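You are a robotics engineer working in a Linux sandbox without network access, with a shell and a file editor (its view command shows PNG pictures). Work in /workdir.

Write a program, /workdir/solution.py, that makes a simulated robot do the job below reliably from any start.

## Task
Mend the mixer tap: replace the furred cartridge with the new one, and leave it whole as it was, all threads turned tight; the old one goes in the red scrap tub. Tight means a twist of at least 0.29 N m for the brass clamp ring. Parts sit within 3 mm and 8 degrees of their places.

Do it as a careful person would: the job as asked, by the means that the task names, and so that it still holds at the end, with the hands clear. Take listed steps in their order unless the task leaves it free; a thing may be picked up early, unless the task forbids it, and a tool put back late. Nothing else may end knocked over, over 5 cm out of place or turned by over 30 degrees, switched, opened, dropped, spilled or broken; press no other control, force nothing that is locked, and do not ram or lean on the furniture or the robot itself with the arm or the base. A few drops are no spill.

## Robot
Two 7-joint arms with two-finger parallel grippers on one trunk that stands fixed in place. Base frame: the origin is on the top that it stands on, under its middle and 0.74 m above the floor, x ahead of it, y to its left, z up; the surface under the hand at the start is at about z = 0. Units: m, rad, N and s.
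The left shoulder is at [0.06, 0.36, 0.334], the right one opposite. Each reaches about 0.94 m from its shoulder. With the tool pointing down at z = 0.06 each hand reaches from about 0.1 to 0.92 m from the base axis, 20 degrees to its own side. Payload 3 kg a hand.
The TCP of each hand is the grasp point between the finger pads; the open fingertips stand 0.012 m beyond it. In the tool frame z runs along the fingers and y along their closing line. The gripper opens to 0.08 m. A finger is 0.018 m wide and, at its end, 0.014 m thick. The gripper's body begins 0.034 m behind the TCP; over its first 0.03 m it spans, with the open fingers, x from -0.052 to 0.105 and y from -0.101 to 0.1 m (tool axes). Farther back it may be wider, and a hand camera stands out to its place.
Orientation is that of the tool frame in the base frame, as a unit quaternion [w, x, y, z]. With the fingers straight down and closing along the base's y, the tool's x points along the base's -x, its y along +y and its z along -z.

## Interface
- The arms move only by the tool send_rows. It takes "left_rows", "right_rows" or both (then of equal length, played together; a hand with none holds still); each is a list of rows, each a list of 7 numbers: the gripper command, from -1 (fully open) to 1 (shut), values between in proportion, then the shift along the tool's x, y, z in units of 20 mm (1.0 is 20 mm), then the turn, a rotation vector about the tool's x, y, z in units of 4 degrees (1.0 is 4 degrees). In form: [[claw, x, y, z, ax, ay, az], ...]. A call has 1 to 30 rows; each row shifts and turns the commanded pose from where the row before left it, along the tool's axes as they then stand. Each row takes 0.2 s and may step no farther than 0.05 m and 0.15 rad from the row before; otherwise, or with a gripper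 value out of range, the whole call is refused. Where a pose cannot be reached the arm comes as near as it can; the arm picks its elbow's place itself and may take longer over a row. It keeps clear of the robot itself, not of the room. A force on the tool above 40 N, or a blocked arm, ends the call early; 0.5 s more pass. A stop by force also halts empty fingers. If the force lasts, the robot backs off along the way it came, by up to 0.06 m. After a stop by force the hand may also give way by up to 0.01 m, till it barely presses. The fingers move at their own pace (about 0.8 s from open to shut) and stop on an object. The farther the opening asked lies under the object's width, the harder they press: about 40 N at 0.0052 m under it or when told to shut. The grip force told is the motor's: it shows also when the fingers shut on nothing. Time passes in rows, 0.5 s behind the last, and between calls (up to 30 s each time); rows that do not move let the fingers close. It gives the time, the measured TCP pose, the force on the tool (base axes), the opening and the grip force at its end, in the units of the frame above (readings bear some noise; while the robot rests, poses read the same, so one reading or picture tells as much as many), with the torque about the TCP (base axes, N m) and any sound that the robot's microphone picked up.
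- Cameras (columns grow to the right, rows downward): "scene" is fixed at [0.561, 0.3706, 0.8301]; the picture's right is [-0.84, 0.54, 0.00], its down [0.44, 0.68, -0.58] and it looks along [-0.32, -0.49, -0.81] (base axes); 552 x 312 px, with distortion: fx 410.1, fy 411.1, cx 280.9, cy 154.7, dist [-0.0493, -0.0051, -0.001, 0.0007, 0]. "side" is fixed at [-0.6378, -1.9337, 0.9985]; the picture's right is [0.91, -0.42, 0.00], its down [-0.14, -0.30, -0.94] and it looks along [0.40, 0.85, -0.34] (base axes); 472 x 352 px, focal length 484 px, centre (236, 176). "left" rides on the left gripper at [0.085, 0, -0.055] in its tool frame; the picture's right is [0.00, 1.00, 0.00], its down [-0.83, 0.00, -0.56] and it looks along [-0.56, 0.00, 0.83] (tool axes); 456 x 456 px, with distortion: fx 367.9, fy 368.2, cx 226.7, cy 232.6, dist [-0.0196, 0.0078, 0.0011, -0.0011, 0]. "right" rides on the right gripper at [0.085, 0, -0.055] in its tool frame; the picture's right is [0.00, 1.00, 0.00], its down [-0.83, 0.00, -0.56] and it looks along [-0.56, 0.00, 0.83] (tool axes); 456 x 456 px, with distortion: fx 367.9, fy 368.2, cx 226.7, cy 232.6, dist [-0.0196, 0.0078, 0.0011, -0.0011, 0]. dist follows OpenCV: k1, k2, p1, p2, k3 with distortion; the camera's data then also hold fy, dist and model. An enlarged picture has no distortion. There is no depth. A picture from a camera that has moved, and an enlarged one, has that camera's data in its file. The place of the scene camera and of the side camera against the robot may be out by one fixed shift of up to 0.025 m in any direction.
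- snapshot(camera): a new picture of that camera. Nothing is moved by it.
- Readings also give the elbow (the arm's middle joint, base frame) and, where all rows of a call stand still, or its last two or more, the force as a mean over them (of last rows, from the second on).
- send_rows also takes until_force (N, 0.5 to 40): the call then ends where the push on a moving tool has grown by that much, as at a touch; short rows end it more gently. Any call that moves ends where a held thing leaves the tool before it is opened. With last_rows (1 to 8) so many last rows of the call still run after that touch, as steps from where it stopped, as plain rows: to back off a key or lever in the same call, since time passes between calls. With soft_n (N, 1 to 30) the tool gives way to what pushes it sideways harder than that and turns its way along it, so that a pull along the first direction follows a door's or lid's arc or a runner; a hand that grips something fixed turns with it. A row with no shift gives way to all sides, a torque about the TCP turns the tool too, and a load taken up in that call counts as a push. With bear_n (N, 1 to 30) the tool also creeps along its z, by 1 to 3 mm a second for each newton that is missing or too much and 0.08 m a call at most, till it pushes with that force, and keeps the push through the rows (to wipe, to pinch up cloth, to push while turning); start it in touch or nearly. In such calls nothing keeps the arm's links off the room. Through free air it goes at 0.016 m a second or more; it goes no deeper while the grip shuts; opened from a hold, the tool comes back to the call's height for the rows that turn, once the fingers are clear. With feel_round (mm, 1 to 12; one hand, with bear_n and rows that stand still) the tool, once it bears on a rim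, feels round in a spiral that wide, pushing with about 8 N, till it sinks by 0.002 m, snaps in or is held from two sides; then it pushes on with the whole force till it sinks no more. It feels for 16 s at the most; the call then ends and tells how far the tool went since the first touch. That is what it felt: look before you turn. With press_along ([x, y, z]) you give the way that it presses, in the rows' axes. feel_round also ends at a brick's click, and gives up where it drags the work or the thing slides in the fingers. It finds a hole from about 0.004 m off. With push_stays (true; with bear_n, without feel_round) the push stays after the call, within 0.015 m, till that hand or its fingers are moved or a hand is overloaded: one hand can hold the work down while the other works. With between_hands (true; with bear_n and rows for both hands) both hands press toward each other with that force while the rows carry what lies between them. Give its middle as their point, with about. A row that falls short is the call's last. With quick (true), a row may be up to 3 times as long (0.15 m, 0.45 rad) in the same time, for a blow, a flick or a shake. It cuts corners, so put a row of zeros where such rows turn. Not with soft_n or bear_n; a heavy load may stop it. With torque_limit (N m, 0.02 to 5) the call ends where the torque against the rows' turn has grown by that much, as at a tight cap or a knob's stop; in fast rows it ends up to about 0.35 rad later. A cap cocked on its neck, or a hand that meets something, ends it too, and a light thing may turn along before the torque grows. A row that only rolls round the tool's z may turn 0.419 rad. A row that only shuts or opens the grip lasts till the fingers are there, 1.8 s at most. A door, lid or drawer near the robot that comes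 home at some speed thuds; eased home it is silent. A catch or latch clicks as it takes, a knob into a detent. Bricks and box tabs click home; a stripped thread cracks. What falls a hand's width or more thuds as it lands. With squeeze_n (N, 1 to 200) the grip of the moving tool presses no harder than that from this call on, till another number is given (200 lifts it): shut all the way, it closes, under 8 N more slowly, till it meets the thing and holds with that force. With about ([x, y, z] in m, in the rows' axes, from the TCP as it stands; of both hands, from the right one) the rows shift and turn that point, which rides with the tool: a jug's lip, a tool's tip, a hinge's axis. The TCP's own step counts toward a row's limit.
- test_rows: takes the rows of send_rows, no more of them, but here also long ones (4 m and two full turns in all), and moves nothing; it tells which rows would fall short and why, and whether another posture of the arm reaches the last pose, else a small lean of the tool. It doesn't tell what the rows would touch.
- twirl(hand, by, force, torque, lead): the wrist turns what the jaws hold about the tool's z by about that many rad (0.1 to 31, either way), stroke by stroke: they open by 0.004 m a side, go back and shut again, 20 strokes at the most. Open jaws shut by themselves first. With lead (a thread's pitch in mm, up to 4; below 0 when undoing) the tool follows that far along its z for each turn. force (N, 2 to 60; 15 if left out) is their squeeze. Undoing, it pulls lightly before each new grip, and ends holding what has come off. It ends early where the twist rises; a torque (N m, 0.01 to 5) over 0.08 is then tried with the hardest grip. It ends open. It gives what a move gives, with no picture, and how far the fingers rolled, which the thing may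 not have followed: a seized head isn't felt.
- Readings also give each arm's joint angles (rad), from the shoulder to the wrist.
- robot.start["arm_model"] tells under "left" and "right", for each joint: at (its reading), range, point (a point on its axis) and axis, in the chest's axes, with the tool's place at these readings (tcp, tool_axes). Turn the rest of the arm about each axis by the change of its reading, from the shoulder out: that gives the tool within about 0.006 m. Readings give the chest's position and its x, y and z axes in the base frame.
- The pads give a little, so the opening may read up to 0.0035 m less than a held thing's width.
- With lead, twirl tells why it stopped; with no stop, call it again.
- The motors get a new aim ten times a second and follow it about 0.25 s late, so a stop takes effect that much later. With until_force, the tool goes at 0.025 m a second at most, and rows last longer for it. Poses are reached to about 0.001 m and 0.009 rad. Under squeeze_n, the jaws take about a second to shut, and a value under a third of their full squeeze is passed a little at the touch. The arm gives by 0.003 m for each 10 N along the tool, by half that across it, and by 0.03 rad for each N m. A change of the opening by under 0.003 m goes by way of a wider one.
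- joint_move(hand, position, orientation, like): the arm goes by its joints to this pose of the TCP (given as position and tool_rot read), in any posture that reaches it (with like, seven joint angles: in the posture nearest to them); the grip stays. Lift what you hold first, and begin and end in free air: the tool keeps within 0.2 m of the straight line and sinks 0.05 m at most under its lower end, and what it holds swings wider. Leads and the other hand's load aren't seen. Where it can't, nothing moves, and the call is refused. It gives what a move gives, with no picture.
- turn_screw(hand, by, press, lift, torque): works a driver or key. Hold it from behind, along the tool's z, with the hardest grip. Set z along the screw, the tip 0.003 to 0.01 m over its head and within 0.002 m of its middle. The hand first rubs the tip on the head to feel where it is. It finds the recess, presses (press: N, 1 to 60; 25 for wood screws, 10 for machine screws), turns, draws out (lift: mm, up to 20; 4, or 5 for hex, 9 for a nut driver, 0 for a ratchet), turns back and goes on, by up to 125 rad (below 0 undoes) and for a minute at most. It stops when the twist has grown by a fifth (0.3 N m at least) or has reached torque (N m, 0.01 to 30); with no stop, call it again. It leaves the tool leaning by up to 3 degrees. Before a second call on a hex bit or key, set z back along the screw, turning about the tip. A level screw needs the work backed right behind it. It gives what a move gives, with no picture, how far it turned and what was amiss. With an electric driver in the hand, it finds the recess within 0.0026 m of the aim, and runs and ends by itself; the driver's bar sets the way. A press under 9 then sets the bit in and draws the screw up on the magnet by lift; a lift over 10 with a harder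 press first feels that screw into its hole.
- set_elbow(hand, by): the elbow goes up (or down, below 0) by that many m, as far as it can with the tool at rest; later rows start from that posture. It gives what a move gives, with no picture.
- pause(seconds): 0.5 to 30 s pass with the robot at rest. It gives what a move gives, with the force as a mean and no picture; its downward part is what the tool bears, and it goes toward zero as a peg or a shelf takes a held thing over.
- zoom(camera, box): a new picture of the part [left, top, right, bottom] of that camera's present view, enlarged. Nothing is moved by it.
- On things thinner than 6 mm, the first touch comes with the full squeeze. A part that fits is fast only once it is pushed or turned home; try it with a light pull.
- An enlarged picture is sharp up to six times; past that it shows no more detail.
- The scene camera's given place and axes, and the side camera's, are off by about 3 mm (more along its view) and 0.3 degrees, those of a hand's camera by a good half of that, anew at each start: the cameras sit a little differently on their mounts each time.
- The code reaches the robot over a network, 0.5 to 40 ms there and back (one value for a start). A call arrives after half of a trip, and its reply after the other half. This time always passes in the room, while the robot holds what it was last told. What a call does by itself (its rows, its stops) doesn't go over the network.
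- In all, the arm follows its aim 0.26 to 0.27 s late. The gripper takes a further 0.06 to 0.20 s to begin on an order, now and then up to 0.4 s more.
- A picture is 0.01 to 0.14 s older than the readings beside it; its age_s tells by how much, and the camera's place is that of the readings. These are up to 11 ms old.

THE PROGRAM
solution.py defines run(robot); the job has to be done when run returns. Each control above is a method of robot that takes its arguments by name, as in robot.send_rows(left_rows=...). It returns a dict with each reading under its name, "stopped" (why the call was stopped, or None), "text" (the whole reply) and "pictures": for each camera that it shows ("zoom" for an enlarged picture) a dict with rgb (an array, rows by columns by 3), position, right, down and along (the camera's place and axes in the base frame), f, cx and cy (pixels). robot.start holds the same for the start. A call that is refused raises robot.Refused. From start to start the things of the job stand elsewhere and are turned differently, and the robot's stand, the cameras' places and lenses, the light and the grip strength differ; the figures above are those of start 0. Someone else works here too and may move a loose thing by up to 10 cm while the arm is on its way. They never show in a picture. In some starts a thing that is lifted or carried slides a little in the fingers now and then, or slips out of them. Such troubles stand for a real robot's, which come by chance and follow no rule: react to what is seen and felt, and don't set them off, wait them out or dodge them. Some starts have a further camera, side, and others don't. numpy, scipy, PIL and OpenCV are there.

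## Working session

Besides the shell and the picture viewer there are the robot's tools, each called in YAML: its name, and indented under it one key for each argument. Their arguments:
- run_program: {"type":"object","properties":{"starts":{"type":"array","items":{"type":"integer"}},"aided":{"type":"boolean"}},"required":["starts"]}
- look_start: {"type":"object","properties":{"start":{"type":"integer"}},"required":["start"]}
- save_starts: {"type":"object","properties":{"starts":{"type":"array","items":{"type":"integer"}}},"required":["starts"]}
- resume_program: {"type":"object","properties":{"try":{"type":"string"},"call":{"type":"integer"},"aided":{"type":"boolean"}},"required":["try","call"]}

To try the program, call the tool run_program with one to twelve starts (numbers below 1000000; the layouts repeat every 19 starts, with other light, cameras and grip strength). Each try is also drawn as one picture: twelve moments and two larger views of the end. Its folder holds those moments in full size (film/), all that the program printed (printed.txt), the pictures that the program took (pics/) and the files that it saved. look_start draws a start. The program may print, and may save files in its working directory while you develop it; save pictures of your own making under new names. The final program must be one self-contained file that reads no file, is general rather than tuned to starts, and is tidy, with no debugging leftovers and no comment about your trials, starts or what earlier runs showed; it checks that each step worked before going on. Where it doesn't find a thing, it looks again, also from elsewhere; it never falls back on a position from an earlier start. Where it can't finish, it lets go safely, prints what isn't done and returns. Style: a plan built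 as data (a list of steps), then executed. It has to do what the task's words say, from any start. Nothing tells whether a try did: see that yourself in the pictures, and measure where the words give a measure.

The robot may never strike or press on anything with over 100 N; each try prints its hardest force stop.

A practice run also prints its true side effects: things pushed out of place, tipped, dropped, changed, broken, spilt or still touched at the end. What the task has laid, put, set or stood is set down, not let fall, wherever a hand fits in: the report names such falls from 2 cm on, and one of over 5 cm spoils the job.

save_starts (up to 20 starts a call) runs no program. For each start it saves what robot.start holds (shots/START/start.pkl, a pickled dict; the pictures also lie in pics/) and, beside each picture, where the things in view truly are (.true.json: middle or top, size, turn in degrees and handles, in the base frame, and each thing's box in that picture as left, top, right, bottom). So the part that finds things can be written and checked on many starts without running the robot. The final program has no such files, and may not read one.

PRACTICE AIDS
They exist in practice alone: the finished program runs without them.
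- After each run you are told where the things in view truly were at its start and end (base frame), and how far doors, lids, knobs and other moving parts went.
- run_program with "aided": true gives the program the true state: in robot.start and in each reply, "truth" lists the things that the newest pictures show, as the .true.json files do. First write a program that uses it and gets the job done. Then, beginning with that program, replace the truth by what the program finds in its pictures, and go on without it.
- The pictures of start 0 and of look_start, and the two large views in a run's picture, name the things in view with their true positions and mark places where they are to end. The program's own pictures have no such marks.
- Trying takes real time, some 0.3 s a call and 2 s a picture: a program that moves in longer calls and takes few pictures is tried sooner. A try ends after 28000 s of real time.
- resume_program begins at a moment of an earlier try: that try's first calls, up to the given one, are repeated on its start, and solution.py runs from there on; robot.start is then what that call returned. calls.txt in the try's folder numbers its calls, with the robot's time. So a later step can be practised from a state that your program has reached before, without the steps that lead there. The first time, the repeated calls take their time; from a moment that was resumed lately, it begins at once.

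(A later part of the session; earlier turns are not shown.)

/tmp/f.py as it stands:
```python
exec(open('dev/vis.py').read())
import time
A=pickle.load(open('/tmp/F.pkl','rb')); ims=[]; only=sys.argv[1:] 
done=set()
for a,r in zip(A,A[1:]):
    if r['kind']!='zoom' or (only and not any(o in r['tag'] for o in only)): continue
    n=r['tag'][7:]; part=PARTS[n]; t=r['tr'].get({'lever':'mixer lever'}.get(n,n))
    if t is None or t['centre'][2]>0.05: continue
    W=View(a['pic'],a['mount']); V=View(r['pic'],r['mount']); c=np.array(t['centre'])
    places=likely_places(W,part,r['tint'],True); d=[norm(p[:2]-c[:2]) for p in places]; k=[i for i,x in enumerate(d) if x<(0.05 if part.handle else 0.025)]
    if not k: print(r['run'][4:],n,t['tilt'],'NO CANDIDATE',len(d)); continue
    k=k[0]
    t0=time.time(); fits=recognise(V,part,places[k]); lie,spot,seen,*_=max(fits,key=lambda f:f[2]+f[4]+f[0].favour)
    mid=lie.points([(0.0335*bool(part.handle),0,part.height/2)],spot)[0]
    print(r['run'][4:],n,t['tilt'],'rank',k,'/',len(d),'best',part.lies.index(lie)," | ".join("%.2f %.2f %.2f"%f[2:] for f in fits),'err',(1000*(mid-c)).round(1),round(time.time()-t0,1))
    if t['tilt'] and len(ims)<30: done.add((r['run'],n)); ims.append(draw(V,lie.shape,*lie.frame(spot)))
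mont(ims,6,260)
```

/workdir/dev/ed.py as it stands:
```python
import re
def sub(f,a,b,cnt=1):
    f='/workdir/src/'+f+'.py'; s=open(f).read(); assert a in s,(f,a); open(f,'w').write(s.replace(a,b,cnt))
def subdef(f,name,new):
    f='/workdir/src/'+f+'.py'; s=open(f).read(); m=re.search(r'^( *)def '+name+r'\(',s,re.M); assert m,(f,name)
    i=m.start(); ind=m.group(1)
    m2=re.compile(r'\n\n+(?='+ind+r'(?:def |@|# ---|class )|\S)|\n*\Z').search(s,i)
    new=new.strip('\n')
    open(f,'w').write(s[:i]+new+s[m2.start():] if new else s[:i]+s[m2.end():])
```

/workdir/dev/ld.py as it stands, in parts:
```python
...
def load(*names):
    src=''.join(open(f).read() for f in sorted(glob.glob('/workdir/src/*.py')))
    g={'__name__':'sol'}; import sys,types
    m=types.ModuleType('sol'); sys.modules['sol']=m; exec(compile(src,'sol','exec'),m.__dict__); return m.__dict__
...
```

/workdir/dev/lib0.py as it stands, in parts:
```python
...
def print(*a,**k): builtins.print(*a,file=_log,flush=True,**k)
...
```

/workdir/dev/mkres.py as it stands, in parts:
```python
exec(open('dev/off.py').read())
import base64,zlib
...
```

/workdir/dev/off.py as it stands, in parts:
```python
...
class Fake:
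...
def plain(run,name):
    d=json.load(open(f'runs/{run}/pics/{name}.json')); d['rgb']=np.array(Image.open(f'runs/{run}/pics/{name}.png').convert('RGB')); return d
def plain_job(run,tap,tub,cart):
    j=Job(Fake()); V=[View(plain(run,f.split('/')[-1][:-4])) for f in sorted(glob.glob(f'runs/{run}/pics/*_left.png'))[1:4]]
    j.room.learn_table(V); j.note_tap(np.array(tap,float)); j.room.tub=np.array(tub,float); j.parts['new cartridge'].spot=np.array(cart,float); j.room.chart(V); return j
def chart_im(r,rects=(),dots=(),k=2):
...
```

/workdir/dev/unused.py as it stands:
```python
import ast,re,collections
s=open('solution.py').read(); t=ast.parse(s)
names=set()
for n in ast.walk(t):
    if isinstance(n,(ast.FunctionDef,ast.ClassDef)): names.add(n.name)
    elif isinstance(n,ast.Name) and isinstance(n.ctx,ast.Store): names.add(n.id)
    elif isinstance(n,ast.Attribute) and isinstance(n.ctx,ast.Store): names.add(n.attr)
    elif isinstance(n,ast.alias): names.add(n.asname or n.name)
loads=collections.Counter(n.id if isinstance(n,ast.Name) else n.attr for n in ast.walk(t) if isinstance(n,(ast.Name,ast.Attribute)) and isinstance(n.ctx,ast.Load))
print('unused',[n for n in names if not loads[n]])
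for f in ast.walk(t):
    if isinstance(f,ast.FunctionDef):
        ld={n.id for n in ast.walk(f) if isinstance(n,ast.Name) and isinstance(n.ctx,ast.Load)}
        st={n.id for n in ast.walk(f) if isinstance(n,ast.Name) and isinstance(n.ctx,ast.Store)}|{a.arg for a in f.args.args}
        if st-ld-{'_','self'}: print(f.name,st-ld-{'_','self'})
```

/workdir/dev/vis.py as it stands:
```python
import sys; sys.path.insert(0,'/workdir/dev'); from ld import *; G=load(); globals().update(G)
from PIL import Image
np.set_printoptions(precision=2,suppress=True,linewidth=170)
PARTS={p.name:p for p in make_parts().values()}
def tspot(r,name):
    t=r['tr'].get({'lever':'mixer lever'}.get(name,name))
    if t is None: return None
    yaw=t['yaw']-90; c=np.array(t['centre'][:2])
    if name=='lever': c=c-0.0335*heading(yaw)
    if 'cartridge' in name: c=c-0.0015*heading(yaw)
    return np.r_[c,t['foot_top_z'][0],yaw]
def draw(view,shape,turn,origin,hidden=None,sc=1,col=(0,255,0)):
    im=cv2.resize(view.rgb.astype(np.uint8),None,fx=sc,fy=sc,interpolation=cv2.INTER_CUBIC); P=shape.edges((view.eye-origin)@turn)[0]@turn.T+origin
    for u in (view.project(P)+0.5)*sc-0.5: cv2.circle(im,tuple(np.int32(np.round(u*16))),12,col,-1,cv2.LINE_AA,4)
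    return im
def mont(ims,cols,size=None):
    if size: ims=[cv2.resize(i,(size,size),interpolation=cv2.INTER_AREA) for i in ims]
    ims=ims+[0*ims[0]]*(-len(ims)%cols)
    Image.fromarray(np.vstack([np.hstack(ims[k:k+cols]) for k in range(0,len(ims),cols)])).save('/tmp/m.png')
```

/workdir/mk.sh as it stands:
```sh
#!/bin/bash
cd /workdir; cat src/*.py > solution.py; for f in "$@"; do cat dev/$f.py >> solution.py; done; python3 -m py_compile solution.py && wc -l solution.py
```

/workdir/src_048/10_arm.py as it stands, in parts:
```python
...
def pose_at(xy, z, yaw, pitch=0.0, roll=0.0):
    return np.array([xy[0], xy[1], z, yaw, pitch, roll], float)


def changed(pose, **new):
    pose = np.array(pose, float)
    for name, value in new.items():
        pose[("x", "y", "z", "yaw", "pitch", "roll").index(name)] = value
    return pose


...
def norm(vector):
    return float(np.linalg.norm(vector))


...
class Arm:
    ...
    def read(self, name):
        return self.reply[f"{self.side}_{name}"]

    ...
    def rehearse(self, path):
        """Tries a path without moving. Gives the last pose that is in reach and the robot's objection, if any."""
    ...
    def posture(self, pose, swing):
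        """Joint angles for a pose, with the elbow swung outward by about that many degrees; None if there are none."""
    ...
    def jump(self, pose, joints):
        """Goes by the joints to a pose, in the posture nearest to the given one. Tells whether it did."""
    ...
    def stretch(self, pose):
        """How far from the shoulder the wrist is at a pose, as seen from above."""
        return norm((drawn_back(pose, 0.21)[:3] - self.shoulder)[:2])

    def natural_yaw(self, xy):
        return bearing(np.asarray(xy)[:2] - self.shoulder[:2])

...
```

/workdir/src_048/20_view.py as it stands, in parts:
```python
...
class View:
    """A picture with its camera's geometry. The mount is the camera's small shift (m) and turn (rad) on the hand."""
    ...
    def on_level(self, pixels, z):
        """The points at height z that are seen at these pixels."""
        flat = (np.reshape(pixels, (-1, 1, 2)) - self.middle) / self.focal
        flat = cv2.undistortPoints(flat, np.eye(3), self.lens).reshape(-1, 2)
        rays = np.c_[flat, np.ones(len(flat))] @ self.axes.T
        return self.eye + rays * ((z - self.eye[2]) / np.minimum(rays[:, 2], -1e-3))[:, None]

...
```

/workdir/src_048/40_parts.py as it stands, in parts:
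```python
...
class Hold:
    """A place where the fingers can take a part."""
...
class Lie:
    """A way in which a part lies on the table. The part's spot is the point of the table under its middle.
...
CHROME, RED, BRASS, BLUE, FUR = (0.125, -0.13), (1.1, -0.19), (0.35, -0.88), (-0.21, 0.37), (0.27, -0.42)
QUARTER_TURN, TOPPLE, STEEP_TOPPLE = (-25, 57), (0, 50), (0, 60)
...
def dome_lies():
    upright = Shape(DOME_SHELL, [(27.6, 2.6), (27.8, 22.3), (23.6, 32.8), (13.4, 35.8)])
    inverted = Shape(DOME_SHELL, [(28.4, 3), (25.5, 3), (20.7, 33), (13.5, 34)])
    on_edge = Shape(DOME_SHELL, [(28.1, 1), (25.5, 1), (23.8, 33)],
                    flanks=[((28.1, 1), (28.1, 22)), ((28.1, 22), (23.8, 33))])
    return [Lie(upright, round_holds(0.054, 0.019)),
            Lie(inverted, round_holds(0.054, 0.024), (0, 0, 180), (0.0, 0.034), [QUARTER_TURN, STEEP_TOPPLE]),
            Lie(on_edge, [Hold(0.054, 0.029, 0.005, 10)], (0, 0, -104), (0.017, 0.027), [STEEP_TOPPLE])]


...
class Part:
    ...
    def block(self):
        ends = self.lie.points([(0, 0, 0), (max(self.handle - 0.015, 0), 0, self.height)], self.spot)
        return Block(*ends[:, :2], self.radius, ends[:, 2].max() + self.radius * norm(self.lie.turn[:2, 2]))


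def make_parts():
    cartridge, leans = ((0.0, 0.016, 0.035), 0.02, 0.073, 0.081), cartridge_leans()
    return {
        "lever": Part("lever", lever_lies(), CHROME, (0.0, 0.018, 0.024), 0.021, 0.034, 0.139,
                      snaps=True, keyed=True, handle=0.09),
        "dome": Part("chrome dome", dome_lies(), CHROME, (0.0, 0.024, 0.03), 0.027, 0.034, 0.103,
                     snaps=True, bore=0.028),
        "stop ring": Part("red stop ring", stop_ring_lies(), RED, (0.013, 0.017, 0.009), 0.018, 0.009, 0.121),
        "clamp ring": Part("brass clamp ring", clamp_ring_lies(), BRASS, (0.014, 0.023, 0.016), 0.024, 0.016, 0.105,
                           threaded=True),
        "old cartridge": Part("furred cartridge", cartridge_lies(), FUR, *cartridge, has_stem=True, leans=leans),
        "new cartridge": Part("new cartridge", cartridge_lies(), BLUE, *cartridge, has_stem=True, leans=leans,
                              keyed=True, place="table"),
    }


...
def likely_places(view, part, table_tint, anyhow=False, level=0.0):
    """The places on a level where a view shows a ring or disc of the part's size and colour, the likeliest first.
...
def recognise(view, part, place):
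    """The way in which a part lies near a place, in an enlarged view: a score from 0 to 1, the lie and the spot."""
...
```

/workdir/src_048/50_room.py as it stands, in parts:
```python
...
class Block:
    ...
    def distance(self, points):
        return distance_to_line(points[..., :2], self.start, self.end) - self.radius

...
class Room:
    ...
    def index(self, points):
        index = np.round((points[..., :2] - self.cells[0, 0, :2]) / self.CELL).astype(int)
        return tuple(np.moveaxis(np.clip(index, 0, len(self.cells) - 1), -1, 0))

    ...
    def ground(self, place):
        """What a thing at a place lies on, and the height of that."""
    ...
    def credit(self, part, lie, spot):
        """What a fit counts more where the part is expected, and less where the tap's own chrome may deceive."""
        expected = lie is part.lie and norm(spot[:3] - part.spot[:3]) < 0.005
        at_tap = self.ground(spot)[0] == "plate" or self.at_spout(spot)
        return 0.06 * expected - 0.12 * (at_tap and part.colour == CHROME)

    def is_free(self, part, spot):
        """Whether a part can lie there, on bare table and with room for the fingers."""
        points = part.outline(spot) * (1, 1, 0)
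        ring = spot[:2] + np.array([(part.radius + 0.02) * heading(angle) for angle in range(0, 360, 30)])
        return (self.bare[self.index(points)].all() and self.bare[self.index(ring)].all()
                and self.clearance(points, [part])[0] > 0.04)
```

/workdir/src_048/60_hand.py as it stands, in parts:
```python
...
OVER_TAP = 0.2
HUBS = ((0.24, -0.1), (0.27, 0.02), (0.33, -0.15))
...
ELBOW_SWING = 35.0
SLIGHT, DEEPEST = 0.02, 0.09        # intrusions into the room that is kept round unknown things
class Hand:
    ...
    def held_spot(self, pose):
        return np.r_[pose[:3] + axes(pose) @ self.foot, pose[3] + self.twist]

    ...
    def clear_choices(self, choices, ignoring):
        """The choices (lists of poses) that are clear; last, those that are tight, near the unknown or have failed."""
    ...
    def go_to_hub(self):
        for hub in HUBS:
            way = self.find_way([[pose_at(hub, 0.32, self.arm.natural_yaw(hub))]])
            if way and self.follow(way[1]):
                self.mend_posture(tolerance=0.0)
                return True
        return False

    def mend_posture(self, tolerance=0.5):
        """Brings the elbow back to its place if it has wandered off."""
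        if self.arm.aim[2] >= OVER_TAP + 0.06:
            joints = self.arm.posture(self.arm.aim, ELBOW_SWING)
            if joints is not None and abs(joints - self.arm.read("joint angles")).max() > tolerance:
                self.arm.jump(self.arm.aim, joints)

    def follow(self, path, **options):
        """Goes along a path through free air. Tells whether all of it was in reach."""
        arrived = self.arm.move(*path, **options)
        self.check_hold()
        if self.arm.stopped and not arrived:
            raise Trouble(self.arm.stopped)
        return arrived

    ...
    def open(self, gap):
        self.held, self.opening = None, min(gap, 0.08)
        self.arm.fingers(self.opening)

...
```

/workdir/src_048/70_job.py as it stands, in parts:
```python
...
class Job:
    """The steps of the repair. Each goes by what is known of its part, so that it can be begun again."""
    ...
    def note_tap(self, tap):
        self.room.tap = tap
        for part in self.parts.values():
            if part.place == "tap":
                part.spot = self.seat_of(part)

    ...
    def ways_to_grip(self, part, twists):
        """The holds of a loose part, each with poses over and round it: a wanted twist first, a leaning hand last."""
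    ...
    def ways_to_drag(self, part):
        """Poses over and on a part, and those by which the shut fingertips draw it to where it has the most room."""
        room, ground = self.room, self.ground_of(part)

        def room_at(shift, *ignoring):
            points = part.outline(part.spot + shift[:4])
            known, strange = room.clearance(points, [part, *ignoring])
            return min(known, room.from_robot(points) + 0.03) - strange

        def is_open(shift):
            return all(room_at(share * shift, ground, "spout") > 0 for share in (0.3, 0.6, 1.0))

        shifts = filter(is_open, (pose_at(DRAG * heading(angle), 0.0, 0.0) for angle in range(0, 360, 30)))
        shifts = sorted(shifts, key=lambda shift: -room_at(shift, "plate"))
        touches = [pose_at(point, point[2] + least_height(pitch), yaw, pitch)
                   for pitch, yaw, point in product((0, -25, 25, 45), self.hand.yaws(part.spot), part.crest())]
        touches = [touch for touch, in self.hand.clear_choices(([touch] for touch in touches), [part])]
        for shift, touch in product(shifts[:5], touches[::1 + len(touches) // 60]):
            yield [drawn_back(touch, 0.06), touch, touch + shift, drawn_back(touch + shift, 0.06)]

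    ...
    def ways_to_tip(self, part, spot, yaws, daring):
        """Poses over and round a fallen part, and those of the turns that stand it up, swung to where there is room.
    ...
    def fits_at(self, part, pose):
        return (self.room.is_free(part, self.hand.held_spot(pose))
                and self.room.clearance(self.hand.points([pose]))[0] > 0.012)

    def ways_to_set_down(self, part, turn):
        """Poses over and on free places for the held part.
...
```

```bash
cd /workdir && cat > /tmp/e3.py <<'EOF'
exec(open('dev/ed.py').read())
sub('40_parts','''            Lie(on_edge, [Hold(0.054, 0.029, 0.005, 10)], (0, 0, -104), (0.017, 0.027), [STEEP_TOPPLE])]
''','''            *(Lie(on_edge, [Hold(0.054, 0.029, 0.005, 10)], (0, 0, -tilt), (0.017, 0.027), [STEEP_TOPPLE])
              for tilt in (99, 104, 109))]
''')
sub('50_room','''and less where the tap's own chrome may deceive."""''','''and less where the tap or another part may deceive."""''')
sub('50_room','''        return 0.06 * expected - 0.12 * (at_tap and part.colour == CHROME)
''','''        taken = any(other.block().distance(spot) < part.radius / 2 for other in self.parts
                    if other.place == "table" and other is not part)
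        return 0.06 * expected - 0.12 * ((at_tap or taken) and part.colour == CHROME)
''')
sub('70_job','''        for shift, touch in product(shifts[:5], touches[::1 + len(touches) // 60]):
''','''        drags = product(shifts[:5], touches[::1 + len(touches) // 60])
        for shift, touch in sorted(drags, key=lambda drag: may_topple(*drag)):
''')
sub('70_job','''        shifts = filter(is_open,''','''        def may_topple(shift, touch):
            return (touch[:2] - part.spot[:2]) @ shift[:2] > 0

        shifts = filter(is_open,''')
sub('70_job','''        return (self.room.is_free(part, self.hand.held_spot(pose))
''','''        """Whether there is room for the part and the hand. A hand that leans back needs more of it to the shoulder."""
        return (self.arm.stretch(pose) > 0.3 - 0.004 * pose[4] and self.room.is_free(part, self.hand.held_spot(pose))
''')
sub('60_hand','''                self.mend_posture(tolerance=0.0)
                return True
        return False
''','''                self.mend_posture(tolerance=0.0)
                return True
        return self.unwind()

    def unwind(self):
        """Frees an arm whose joints are at their ends: up as far as it gets, then by the joints to a hub."""
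        self.follow([self.arm.rehearse([changed(self.arm.aim, z=0.34)])[0]], step=0.01)
        hub = min(HUBS, key=lambda hub: norm(hub - self.arm.aim[:2]))
        pose = pose_at(hub, 0.34, self.arm.natural_yaw(hub))
        joints = self.arm.posture(pose, ELBOW_SWING)
        return self.arm.aim[2] > OVER_TAP - 0.005 and joints is not None and self.arm.jump(pose, joints)
''')
EOF
python3 /tmp/e3.py && cat > /tmp/t104.py <<'EOF'
exec(open('dev/off.py').read())
np.set_printoptions(precision=3)
j=Job(Fake()); d=pickle.load(open('/tmp/r101.pkl','rb'))
for k,v in d.items(): setattr(j.room,k,v)
j.note_tap(j.room.tap); P=j.parts
def put(k,*s,place='table'): P[k].place,P[k].spot=place,np.array(s,float)
put('new cartridge',.06,-.2,.081,0,place='tap'); put('old cartridge',.348,-.04,.004,0); put('lever',.3185,-.2,0,-20); D=P['dome']
v=View(plain('048_start101','705_left')); D.spot=np.array([.2,-.12,0,0]); print(likely_places(v,D,j.room.table_tint)[:3])
put('dome',.151,-.142,0,0); j.hand.opening=0.0
for w in list(islice(j.hand.clear_choices(j.ways_to_drag(D),[D]),80))[::8]: print(w[1],(w[2]-w[1])[:2])
D.place='lost'
for n in ('739','750','785'):
    v=View(plain('048_start101',n+'_zoom')); place=v.on_level(v.size/2,0.017)[0]*(1,1,0); place[2]=j.room.ground(place)[1]; s,lie,spot=recognise(v,D,place); print(n,round(s,2),D.lies.index(lie),spot,j.room.credit(D,lie,spot))
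put('dome',.152,-.117,0,-92); D.lie=D.lies[-1]; j.hand.opening=0.078
print('tips',len(list(j.ways_to_tip(D,D.spot,[-92],SLIGHT))),'grips',[len(list(j.hand.clear_choices(w,[D,'table']))) for h,w in j.ways_to_grip(D,())])
j.hand.opening=0.0
for w in list(islice(j.hand.clear_choices(j.ways_to_drag(D),[D]),80))[::20]: print(w[1],(w[2]-w[1])[:2])
for hub in HUBS: print(j.arm.posture(pose_at(hub,0.34,j.arm.natural_yaw(hub)),ELBOW_SWING))
R=P['clamp ring']; R.place='hand'; j.hand.held=R; j.hand.opening=0.047; j.hand.foot=np.array([0,0,0.016])
for p in (0,-25,25,45):
    j.hand.pitch=p; W=list(islice(j.ways_to_set_down(R,0),60)); print(p,len(W),W[0][-1])
EOF
python3 /tmp/t104.py
```

```text
[array([ 0.322, -0.199,  0.   ]), array([ 0.14 , -0.231,  0.   ]), array([ 0.094, -0.144,  0.   ])]
[ 0.153 -0.153  0.052 30.262 45.     0.   ] [0.   0.07]
[  0.143  -0.135   0.052 -79.738 -25.      0.   ] [0.061 0.035]
[  0.148  -0.132   0.052 -99.738 -25.      0.   ] [0.07 0.  ]
[  0.155  -0.132   0.052 -79.738 -25.      0.   ] [0.   0.07]
[   0.155   -0.132    0.052 -119.738  -25.       0.   ] [0.   0.07]
[ 0.155 -0.132  0.052 30.262 45.     0.   ] [0.   0.07]
[  0.16   -0.136   0.052 -99.738 -25.      0.   ] [0.035 0.061]
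[ 0.162 -0.142  0.052 20.262 45.     0.   ] [0.035 0.061]
[  0.155  -0.132   0.052 -89.738 -25.      0.   ] [0.061 0.035]
[ 0.155 -0.132  0.052 30.262 45.     0.   ] [0.061 0.035]
739 0.45 4 [  0.152  -0.118   0.    -91.561] 0.0
750 0.46 4 [  0.152  -0.118   0.    -91.517] 0.0
785 0.46 3 [ 0.363 -0.018  0.004  5.878] -0.12
tips 0 grips [0, 1]
[  0.152  -0.123   0.072 -89.097   0.      0.   ] [0.   0.07]
[   0.146   -0.123    0.074 -119.097  -25.       0.   ] [0.   0.07]
[   0.154   -0.123    0.072 -119.097    0.       0.   ] [0.035 0.061]
[   0.156   -0.123    0.075 -129.097  -25.       0.   ] [0.035 0.061]
[-0.566  0.575  1.922  2.204 -0.575  1.218  0.439]
[-1.176  0.703  2.308  2.487 -0.534  1.223  0.448]
[-0.231  0.556  1.523  1.913 -0.588  1.257  0.403]
0 60 [  0.34    0.12    0.016 -50.623   0.      0.   ]
-25 20 [  0.239  -0.293   0.015 -84.755 -25.      0.   ]
25 60 [  0.241  -0.247   0.015 -83.312  25.      0.   ]
45 60 [  0.241  -0.251   0.011 -83.312  45.      0.   ]
```

```bash
cd /workdir && ./mk.sh && awk 'length>120' solution.py; python3 dev/unused.py; cp -r src src_050
```

```text
2166 solution.py
unused ['__post_init__', '__init__', '_', 'run']
```

run_program:
  starts: [105,106,107,108,109,110,111,112,113,114,115,116]

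```text
start 105: the program ran to its end; ended at 671 s after 555 calls; force stops 0; side effects: none; picture: runs/050_start105/film.png
truly, at the start (base frame, m): new cartridge middle [0.253, -0.256, 0.036], turned -142.0 degrees; chrome dome middle [0.34, 0.0, 0.12], turned -90.0 degrees; mixer lever middle [0.306, 0.0, 0.155], turned -90.0 degrees; red scrap tub top [0.055, -0.16, 0.004], turned 96.0 degrees; leaflet middle [0.53, -0.093, 0.133], turned -89.0 degrees
truly, at the end (base frame, m): new cartridge middle [0.339, 0.001, 0.117], turned -88.0 degrees; chrome dome middle [0.34, 0.0, 0.12], turned -84.0 degrees; mixer lever middle [0.307, 0.0, 0.155], turned -89.0 degrees; furred cartridge middle [0.055, -0.16, 0.04], turned -126.0 degrees; red scrap tub top [0.055, -0.16, 0.004], turned 96.0 degrees; leaflet middle [0.53, -0.093, 0.133], turned -89.0 degrees; red scrap tub middle [0.055, -0.16, 0.02], turned -84.0 degrees
move the other arm out of the way
find the tap, the tub and the new cartridge
take off the lever
take off the chrome dome
take off the red stop ring
unscrew the brass clamp ring
put the furred cartridge in the scrap tub
look at the new cartridge
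fit the new cartridge
set the brass clamp ring on its thread
tighten the brass clamp ring
  tightened to 0.39 N m
fit the red stop ring
  the fingers did not find the red stop ring
  the red stop ring has to be taken anew
fit the chrome dome
fit the lever
take the hand away
The tap is mended.

start 106: the program ran to its end; ended at 725 s after 789 calls; force stops 0; side effects: none; picture: runs/050_start106/film.png
truly, at the start (base frame, m): new cartridge middle [0.113, 0.078, 0.036], turned -152.0 degrees; chrome dome middle [0.01, -0.15, 0.12], turned 90.0 degrees; mixer lever middle [0.044, -0.15, 0.155], turned 90.0 degrees; red scrap tub top [0.295, 0.01, 0.004], turned -84.0 degrees
truly, at the end (base frame, m): chrome dome middle [0.01, -0.15, 0.12], turned 80.0 degrees; mixer lever middle [0.043, -0.15, 0.155], turned 90.0 degrees; furred cartridge middle [0.298, 0.009, 0.04], turned 129.0 degrees; red scrap tub top [0.295, 0.01, 0.004], turned -84.0 degrees; leaflet middle [-0.2, -0.142, 0.133], turned 78.0 degrees; red scrap tub middle [0.295, 0.01, 0.02], turned 96.0 degrees
move the other arm out of the way
find the tap, the tub and the new cartridge
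take off the lever
take off the chrome dome
take off the red stop ring
unscrew the brass clamp ring
put the furred cartridge in the scrap tub
look at the new cartridge
fit the new cartridge
  the fingers did not get round the new cartridge
set the brass clamp ring on its thread
tighten the brass clamp ring
  tightened to 0.42 N m
fit the red stop ring
fit the chrome dome
  the chrome dome has left the fingers
fit the lever
take the hand away
The tap is mended.

start 107: the program ran to its end; ended at 592 s after 479 calls; force stops 0; side effects: none; picture: runs/050_start107/film.png
truly, at the start (base frame, m): new cartridge middle [0.22, -0.116, 0.036], turned -130.0 degrees; chrome dome middle [0.34, 0.0, 0.12], turned -90.0 degrees; mixer lever middle [0.306, 0.0, 0.155], turned -90.0 degrees; red scrap tub top [0.055, -0.16, 0.004], turned 96.0 degrees; leaflet middle [0.589, 0.084, 0.133], turned -104.0 degrees
truly, at the end (base frame, m): new cartridge middle [0.338, 0.0, 0.117], turned -89.0 degrees; chrome dome middle [0.34, 0.0, 0.12], turned -89.0 degrees; mixer lever middle [0.307, 0.0, 0.155], turned -89.0 degrees; furred cartridge middle [0.055, -0.16, 0.04], turned -129.0 degrees; red scrap tub top [0.055, -0.16, 0.004], turned 96.0 degrees; leaflet middle [0.589, 0.084, 0.133], turned -104.0 degrees; red scrap tub middle [0.055, -0.16, 0.02], turned -84.0 degrees
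move the other arm out of the way
find the tap, the tub and the new cartridge
take off the lever
take off the chrome dome
take off the red stop ring
unscrew the brass clamp ring
put the furred cartridge in the scrap tub
look at the new cartridge
fit the new cartridge
set the brass clamp ring on its thread
tighten the brass clamp ring
  tightened to 0.47 N m
fit the red stop ring
fit the chrome dome
fit the lever
take the hand away
The tap is mended.

start 108: the program ran to its end; ended at 740 s after 635 calls; force stops 0; side effects: none; picture: runs/050_start108/film.png
truly, at the start (base frame, m): new cartridge middle [0.225, -0.09, 0.036], turned -7.0 degrees; chrome dome middle [0.34, 0.0, 0.12], turned -90.0 degrees; mixer lever middle [0.306, 0.0, 0.155], turned -90.0 degrees; red scrap tub top [0.055, -0.16, 0.004], turned 96.0 degrees; leaflet middle [0.622, -0.052, 0.133], turned -95.0 degrees
truly, at the end (base frame, m): new cartridge middle [0.339, 0.0, 0.117], turned -91.0 degrees; chrome dome middle [0.34, 0.0, 0.12], turned -90.0 degrees; mixer lever middle [0.306, 0.0, 0.155], turned -90.0 degrees; furred cartridge middle [0.055, -0.162, 0.04], turned -128.0 degrees; red scrap tub top [0.055, -0.16, 0.004], turned 96.0 degrees; leaflet middle [0.622, -0.052, 0.133], turned -95.0 degrees; red scrap tub middle [0.055, -0.16, 0.02], turned -84.0 degrees
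move the other arm out of the way
find the tap, the tub and the new cartridge
take off the lever
take off the chrome dome
take off the red stop ring
unscrew the brass clamp ring
put the furred cartridge in the scrap tub
look at the new cartridge
fit the new cartridge
set the brass clamp ring on its thread
tighten the brass clamp ring
  tightened to 0.40 N m
fit the red stop ring
fit the chrome dome
fit the lever
take the hand away
The tap is mended.

start 109: the program ran to its end; ended at 572 s after 475 calls; force stops 0; side effects: none; picture: runs/050_start109/film.png
truly, at the start (base frame, m): new cartridge middle [0.263, -0.238, 0.036], turned -141.0 degrees; chrome dome middle [0.34, 0.0, 0.12], turned -90.0 degrees; mixer lever middle [0.306, 0.0, 0.155], turned -90.0 degrees; red scrap tub top [0.055, -0.16, 0.004], turned 96.0 degrees; leaflet middle [0.556, 0.099, 0.133], turned -99.0 degrees
truly, at the end (base frame, m): new cartridge middle [0.338, 0.0, 0.117], turned -90.0 degrees; chrome dome middle [0.34, 0.0, 0.12], turned -84.0 degrees; mixer lever middle [0.307, 0.0, 0.155], turned -89.0 degrees; furred cartridge middle [0.054, -0.161, 0.04], turned -125.0 degrees; red scrap tub top [0.055, -0.16, 0.004], turned 96.0 degrees; leaflet middle [0.556, 0.099, 0.133], turned -99.0 degrees; red scrap tub middle [0.055, -0.16, 0.02], turned -84.0 degrees
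move the other arm out of the way
find the tap, the tub and the new cartridge
take off the lever
take off the chrome dome
take off the red stop ring
unscrew the brass clamp ring
put the furred cartridge in the scrap tub
look at the new cartridge
fit the new cartridge
set the brass clamp ring on its thread
tighten the brass clamp ring
  tightened to 0.38 N m
fit the red stop ring
fit the chrome dome
fit the lever
take the hand away
The tap is mended.

start 110: the program ran to its end; ended at 790 s after 758 calls; force stops 0; side effects: none; picture: runs/050_start110/film.png
truly, at the start (base frame, m): new cartridge middle [0.287, -0.201, 0.036], turned -59.0 degrees; chrome dome middle [0.34, 0.0, 0.12], turned -90.0 degrees; mixer lever middle [0.306, 0.0, 0.155], turned -90.0 degrees; red scrap tub top [0.055, -0.16, 0.004], turned 96.0 degrees; leaflet middle [0.565, 0.126, 0.133], turned -91.0 degrees
truly, at the end (base frame, m): new cartridge middle [0.339, 0.0, 0.117], turned -91.0 degrees; chrome dome middle [0.34, 0.0, 0.12], turned -90.0 degrees; mixer lever middle [0.307, -0.001, 0.155], turned -89.0 degrees; red scrap tub top [0.055, -0.16, 0.004], turned 96.0 degrees; leaflet middle [0.565, 0.126, 0.133], turned -91.0 degrees; red scrap tub middle [0.055, -0.16, 0.02], turned -84.0 degrees
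move the other arm out of the way
find the tap, the tub and the new cartridge
take off the lever
take off the chrome dome
take off the red stop ring
unscrew the brass clamp ring
put the furred cartridge in the scrap tub
look at the new cartridge
fit the new cartridge
set the brass clamp ring on its thread
tighten the brass clamp ring
  tightened to 0.46 N m
fit the red stop ring
fit the chrome dome
fit the lever
take the hand away
The tap is mended.

start 111: the program ran to its end; ended at 624 s after 568 calls; force stops 0; side effects: none; picture: runs/050_start111/film.png
truly, at the start (base frame, m): new cartridge middle [0.214, -0.228, 0.036], turned 3.0 degrees; chrome dome middle [0.34, 0.0, 0.12], turned -90.0 degrees; mixer lever middle [0.306, 0.0, 0.155], turned -90.0 degrees; red scrap tub top [0.055, -0.16, 0.004], turned 96.0 degrees; leaflet middle [0.52, 0.096, 0.133], turned -92.0 degrees
truly, at the end (base frame, m): new cartridge middle [0.338, 0.0, 0.117], turned -88.0 degrees; chrome dome middle [0.34, 0.0, 0.12], turned -89.0 degrees; mixer lever middle [0.307, 0.0, 0.155], turned -89.0 degrees; furred cartridge middle [0.055, -0.161, 0.04], turned -129.0 degrees; red scrap tub top [0.055, -0.16, 0.004], turned 96.0 degrees; leaflet middle [0.52, 0.096, 0.133], turned -92.0 degrees; red scrap tub middle [0.055, -0.16, 0.02], turned -84.0 degrees
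move the other arm out of the way
find the tap, the tub and the new cartridge
take off the lever
take off the chrome dome
take off the red stop ring
unscrew the brass clamp ring
put the furred cartridge in the scrap tub
look at the new cartridge
fit the new cartridge
set the brass clamp ring on its thread
tighten the brass clamp ring
  tightened to 0.42 N m
fit the red stop ring
fit the chrome dome
fit the lever
take the hand away
The tap is mended.

start 112: the program ran to its end; ended at 660 s after 540 calls; force stops 0; side effects: none; picture: runs/050_start112/film.png
truly, at the start (base frame, m): new cartridge middle [0.209, -0.147, 0.036], turned -133.0 degrees; chrome dome middle [0.29, 0.15, 0.12], turned -90.0 degrees; mixer lever middle [0.256, 0.15, 0.155], turned -90.0 degrees; red scrap tub top [0.162, -0.035, 0.004], turned -176.0 degrees; leaflet middle [0.547, 0.119, 0.133], turned -79.0 degrees
truly, at the end (base frame, m): new cartridge middle [0.288, 0.15, 0.117], turned -87.0 degrees; chrome dome middle [0.29, 0.15, 0.12], turned -90.0 degrees; mixer lever middle [0.256, 0.15, 0.155], turned -90.0 degrees; furred cartridge middle [0.161, -0.037, 0.04], turned -123.0 degrees; red scrap tub top [0.162, -0.035, 0.004], turned -175.0 degrees; leaflet middle [0.547, 0.119, 0.133], turned -79.0 degrees; red scrap tub middle [0.162, -0.035, 0.02], turned 5.0 degrees; little body lotion bottle middle [0.31, -1.07, 0.036], turned -90.0 degrees; white dental kit middle [0.39, -1.07, 0.013], turned -90.0 degrees; blue dental kit middle [0.45, -1.07, 0.013], turned -90.0 degrees; little conditioner bottle middle [0.31, -1.14, 0.036], turned -90.0 degrees; little bath gel bottle middle [0.22, -1.14, 0.036], turned -90.0 degrees
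move the other arm out of the way
find the tap, the tub and the new cartridge
take off the lever
take off the chrome dome
take off the red stop ring
unscrew the brass clamp ring
put the furred cartridge in the scrap tub
look at the new cartridge
fit the new cartridge
set the brass clamp ring on its thread
tighten the brass clamp ring
  tightened to 0.38 N m
fit the red stop ring
fit the chrome dome
fit the lever
  the lever has to be taken anew
take the hand away
The tap is mended.

start 113: the program ran to its end; ended at 614 s after 501 calls; force stops 0; side effects: none; picture: runs/050_start113/film.png
truly, at the start (base frame, m): new cartridge middle [0.33, -0.284, 0.036], turned -158.0 degrees; chrome dome middle [0.34, 0.0, 0.12], turned -90.0 degrees; mixer lever middle [0.306, 0.0, 0.155], turned -90.0 degrees; red scrap tub top [0.055, -0.16, 0.004], turned 96.0 degrees; leaflet middle [0.567, 0.051, 0.133], turned -74.0 degrees
truly, at the end (base frame, m): chrome dome middle [0.34, 0.0, 0.12], turned -90.0 degrees; mixer lever middle [0.306, 0.0, 0.155], turned -90.0 degrees; furred cartridge middle [0.055, -0.16, 0.04], turned -129.0 degrees; red scrap tub top [0.055, -0.16, 0.004], turned 96.0 degrees; leaflet middle [0.567, 0.051, 0.133], turned -74.0 degrees; red scrap tub middle [0.055, -0.16, 0.02], turned -84.0 degrees
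move the other arm out of the way
find the tap, the tub and the new cartridge
take off the lever
take off the chrome dome
take off the red stop ring
unscrew the brass clamp ring
put the furred cartridge in the scrap tub
look at the new cartridge
fit the new cartridge
set the brass clamp ring on its thread
tighten the brass clamp ring
  tightened to 0.45 N m
fit the red stop ring
fit the chrome dome
fit the lever
take the hand away
The tap is mended.

start 114: the program ran to its end; ended at 721 s after 566 calls; force stops 0; side effects: none; picture: runs/050_start114/film.png
truly, at the start (base frame, m): new cartridge middle [0.245, -0.167, 0.036], turned 152.0 degrees; chrome dome middle [0.34, 0.0, 0.12], turned -90.0 degrees; mixer lever middle [0.306, 0.0, 0.155], turned -90.0 degrees; red scrap tub top [0.055, -0.16, 0.004], turned 96.0 degrees; leaflet middle [0.524, -0.058, 0.133], turned -90.0 degrees
truly, at the end (base frame, m): new cartridge middle [0.339, 0.0, 0.117], turned -90.0 degrees; chrome dome middle [0.34, 0.0, 0.12], turned -90.0 degrees; mixer lever middle [0.306, 0.0, 0.155], turned -90.0 degrees; red scrap tub top [0.055, -0.16, 0.004], turned 96.0 degrees; leaflet middle [0.524, -0.058, 0.133], turned -90.0 degrees; red scrap tub middle [0.055, -0.16, 0.02], turned -84.0 degrees
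move the other arm out of the way
find the tap, the tub and the new cartridge
take off the lever
take off the chrome dome
take off the red stop ring
unscrew the brass clamp ring
put the furred cartridge in the scrap tub
look at the new cartridge
fit the new cartridge
  the new cartridge has left the fingers
set the brass clamp ring on its thread
tighten the brass clamp ring
  tightened to 0.39 N m
fit the red stop ring
fit the chrome dome
fit the lever
take the hand away
The tap is mended.

start 115: the program ran to its end; ended at 750 s after 678 calls; force stops 0; side effects: none; picture: runs/050_start115/film.png
truly, at the start (base frame, m): new cartridge middle [0.236, 0.018, 0.036], turned -62.0 degrees; chrome dome middle [0.06, -0.2, 0.12], turned 90.0 degrees; mixer lever middle [0.094, -0.2, 0.155], turned 90.0 degrees; red scrap tub top [0.345, -0.04, 0.004], turned -84.0 degrees; red scrap tub middle [0.345, -0.04, 0.02], turned 96.0 degrees
truly, at the end (base frame, m): new cartridge middle [0.062, -0.199, 0.117], turned 90.0 degrees; chrome dome middle [0.06, -0.2, 0.12], turned 90.0 degrees; mixer lever middle [0.093, -0.2, 0.155], turned 89.0 degrees; furred cartridge middle [0.348, -0.042, 0.04], turned 105.0 degrees; red scrap tub top [0.345, -0.04, 0.004], turned -84.0 degrees; leaflet middle [-0.224, -0.171, 0.133], turned 84.0 degrees; red scrap tub middle [0.345, -0.04, 0.02], turned 96.0 degrees
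move the other arm out of the way
find the tap, the tub and the new cartridge
take off the lever
take off the chrome dome
take off the red stop ring
unscrew the brass clamp ring
put the furred cartridge in the scrap tub
look at the new cartridge
fit the new cartridge
set the brass clamp ring on its thread
tighten the brass clamp ring
  tightened to 0.40 N m
fit the red stop ring
fit the chrome dome
  the fingers did not find the chrome dome
fit the lever
take the hand away
The tap is mended.

start 116: the program ran to its end; ended at 661 s after 569 calls; force stops 0; side effects: none; picture: runs/050_start116/film.png
truly, at the start (base frame, m): new cartridge middle [0.136, -0.012, 0.036], turned -124.0 degrees; chrome dome middle [0.01, -0.15, 0.12], turned 90.0 degrees; mixer lever middle [0.043, -0.15, 0.155], turned 90.0 degrees; red scrap tub top [0.295, 0.01, 0.004], turned -84.0 degrees
truly, at the end (base frame, m): new cartridge middle [0.012, -0.15, 0.117], turned 90.0 degrees; chrome dome middle [0.01, -0.15, 0.12], turned 96.0 degrees; mixer lever middle [0.043, -0.15, 0.155], turned 91.0 degrees; furred cartridge middle [0.297, 0.009, 0.04], turned 130.0 degrees; red scrap tub top [0.295, 0.01, 0.004], turned -84.0 degrees; leaflet middle [-0.231, -0.23, 0.133], turned 76.0 degrees; red scrap tub middle [0.295, 0.01, 0.02], turned 96.0 degrees
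move the other arm out of the way
find the tap, the tub and the new cartridge
take off the lever
take off the chrome dome
take off the red stop ring
unscrew the brass clamp ring
put the furred cartridge in the scrap tub
look at the new cartridge
fit the new cartridge
set the brass clamp ring on its thread
  stopped in row 1 (left hand): the arm was blocked (arm near the robot's body); the commanded pose is now the measured one
tighten the brass clamp ring
  tightened to 0.40 N m
fit the red stop ring
fit the chrome dome
fit the lever
take the hand away
The tap is mended.
```

```bash
cd /workdir && python3 - <<'EOF'
from PIL import Image, ImageDraw
import json,glob,numpy as np
W=Image.new('RGB',(5*320,4*320))
for row,(s,tub,tap) in enumerate(((106,(.295,.01),(.01,-.15)),(110,(.055,-.16),(.34,0)),(113,(.055,-.16),(.34,0)),(114,(.055,-.16),(.34,0)))):
    run=f'050_start{s}'
    fs=sorted(glob.glob(f'runs/{run}/pics/*_left.png'),key=lambda f:int(f.split('/')[-1].split('_')[0]))
    P=[np.array(json.load(open(f[:-3]+'json'))['position']) for f in fs]
    t=[f for f,p in zip(fs,P) if np.linalg.norm(p[:2]-tub)<0.07 and abs(p[2]-0.36)<0.01][-1:]
    k=[f for f,p in zip(fs,P) if np.linalg.norm(p[:2]-tap)<0.1 and abs(p[2]-0.255)<0.01]
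    for i,f in enumerate(t+[k[-7],k[-5],k[-1],sorted(glob.glob(f'runs/{run}/film/*'))[-1]]):
        im=Image.open(f).convert('RGB').resize((320,320)); ImageDraw.Draw(im).text((5,5),f'{s} '+f.split('/')[-1],fill=(255,255,0)); W.paste(im,(i*320,row*320))
W.save('/tmp/m.png')
EOF
cmp solution.py runs/050_start105/solution.py && echo same; grep -n "#" solution.py | grep -v "# ---" | cut -c1-150
```

```text
same
521:    width: float                    # between the fingers
522:    height: float                   # of the TCP
523:    ahead: float = 0.0              # how far the TCP is from the part's spot
524:    play: float = 90.0              # how far the fingers may be turned from square
525:    spare: float = 0.024            # how much wider they are opened
526:    turn: float = 0.0               # the hand's yaw less the spot's, when the fingers are square
543:    holds: list                     # the proper one first, then those for tight places
544:    angles: tuple = (0, 0, 0)       # how the part is turned: about its own axis, then about x, then about y
545:    middle: tuple = (0.0, 0.0)      # how far along its axis the middle is, and how high over the table
546:    tips: tuple = ()                # the hand's pitch before and after each of the turns that stand it up
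547:    favour: float = 0.0             # what its fit to a picture counts more than those of the other lies
665:    lies: list          # the ways in which it can lie, upright first
666:    colour: tuple       # its tint against the table's
667:    face: tuple         # the inner radius, outer radius and height of what is seen from above
670:    seat: float         # the height of its foot in the tap
676:    bore: float = 0.0   # the width of the hole in its top
677:    leans: tuple = ()   # the ways in which it can rest askew on the tap
680:    misses: int = 0     # how often it has been looked for in vain
1125:SLIGHT, DEEPEST = 0.02, 0.09        # intrusions into the room that is kept round unknown things
1143:        self.daring = DEEPEST   # how deep it may reach into the room that is kept round unknown things
```

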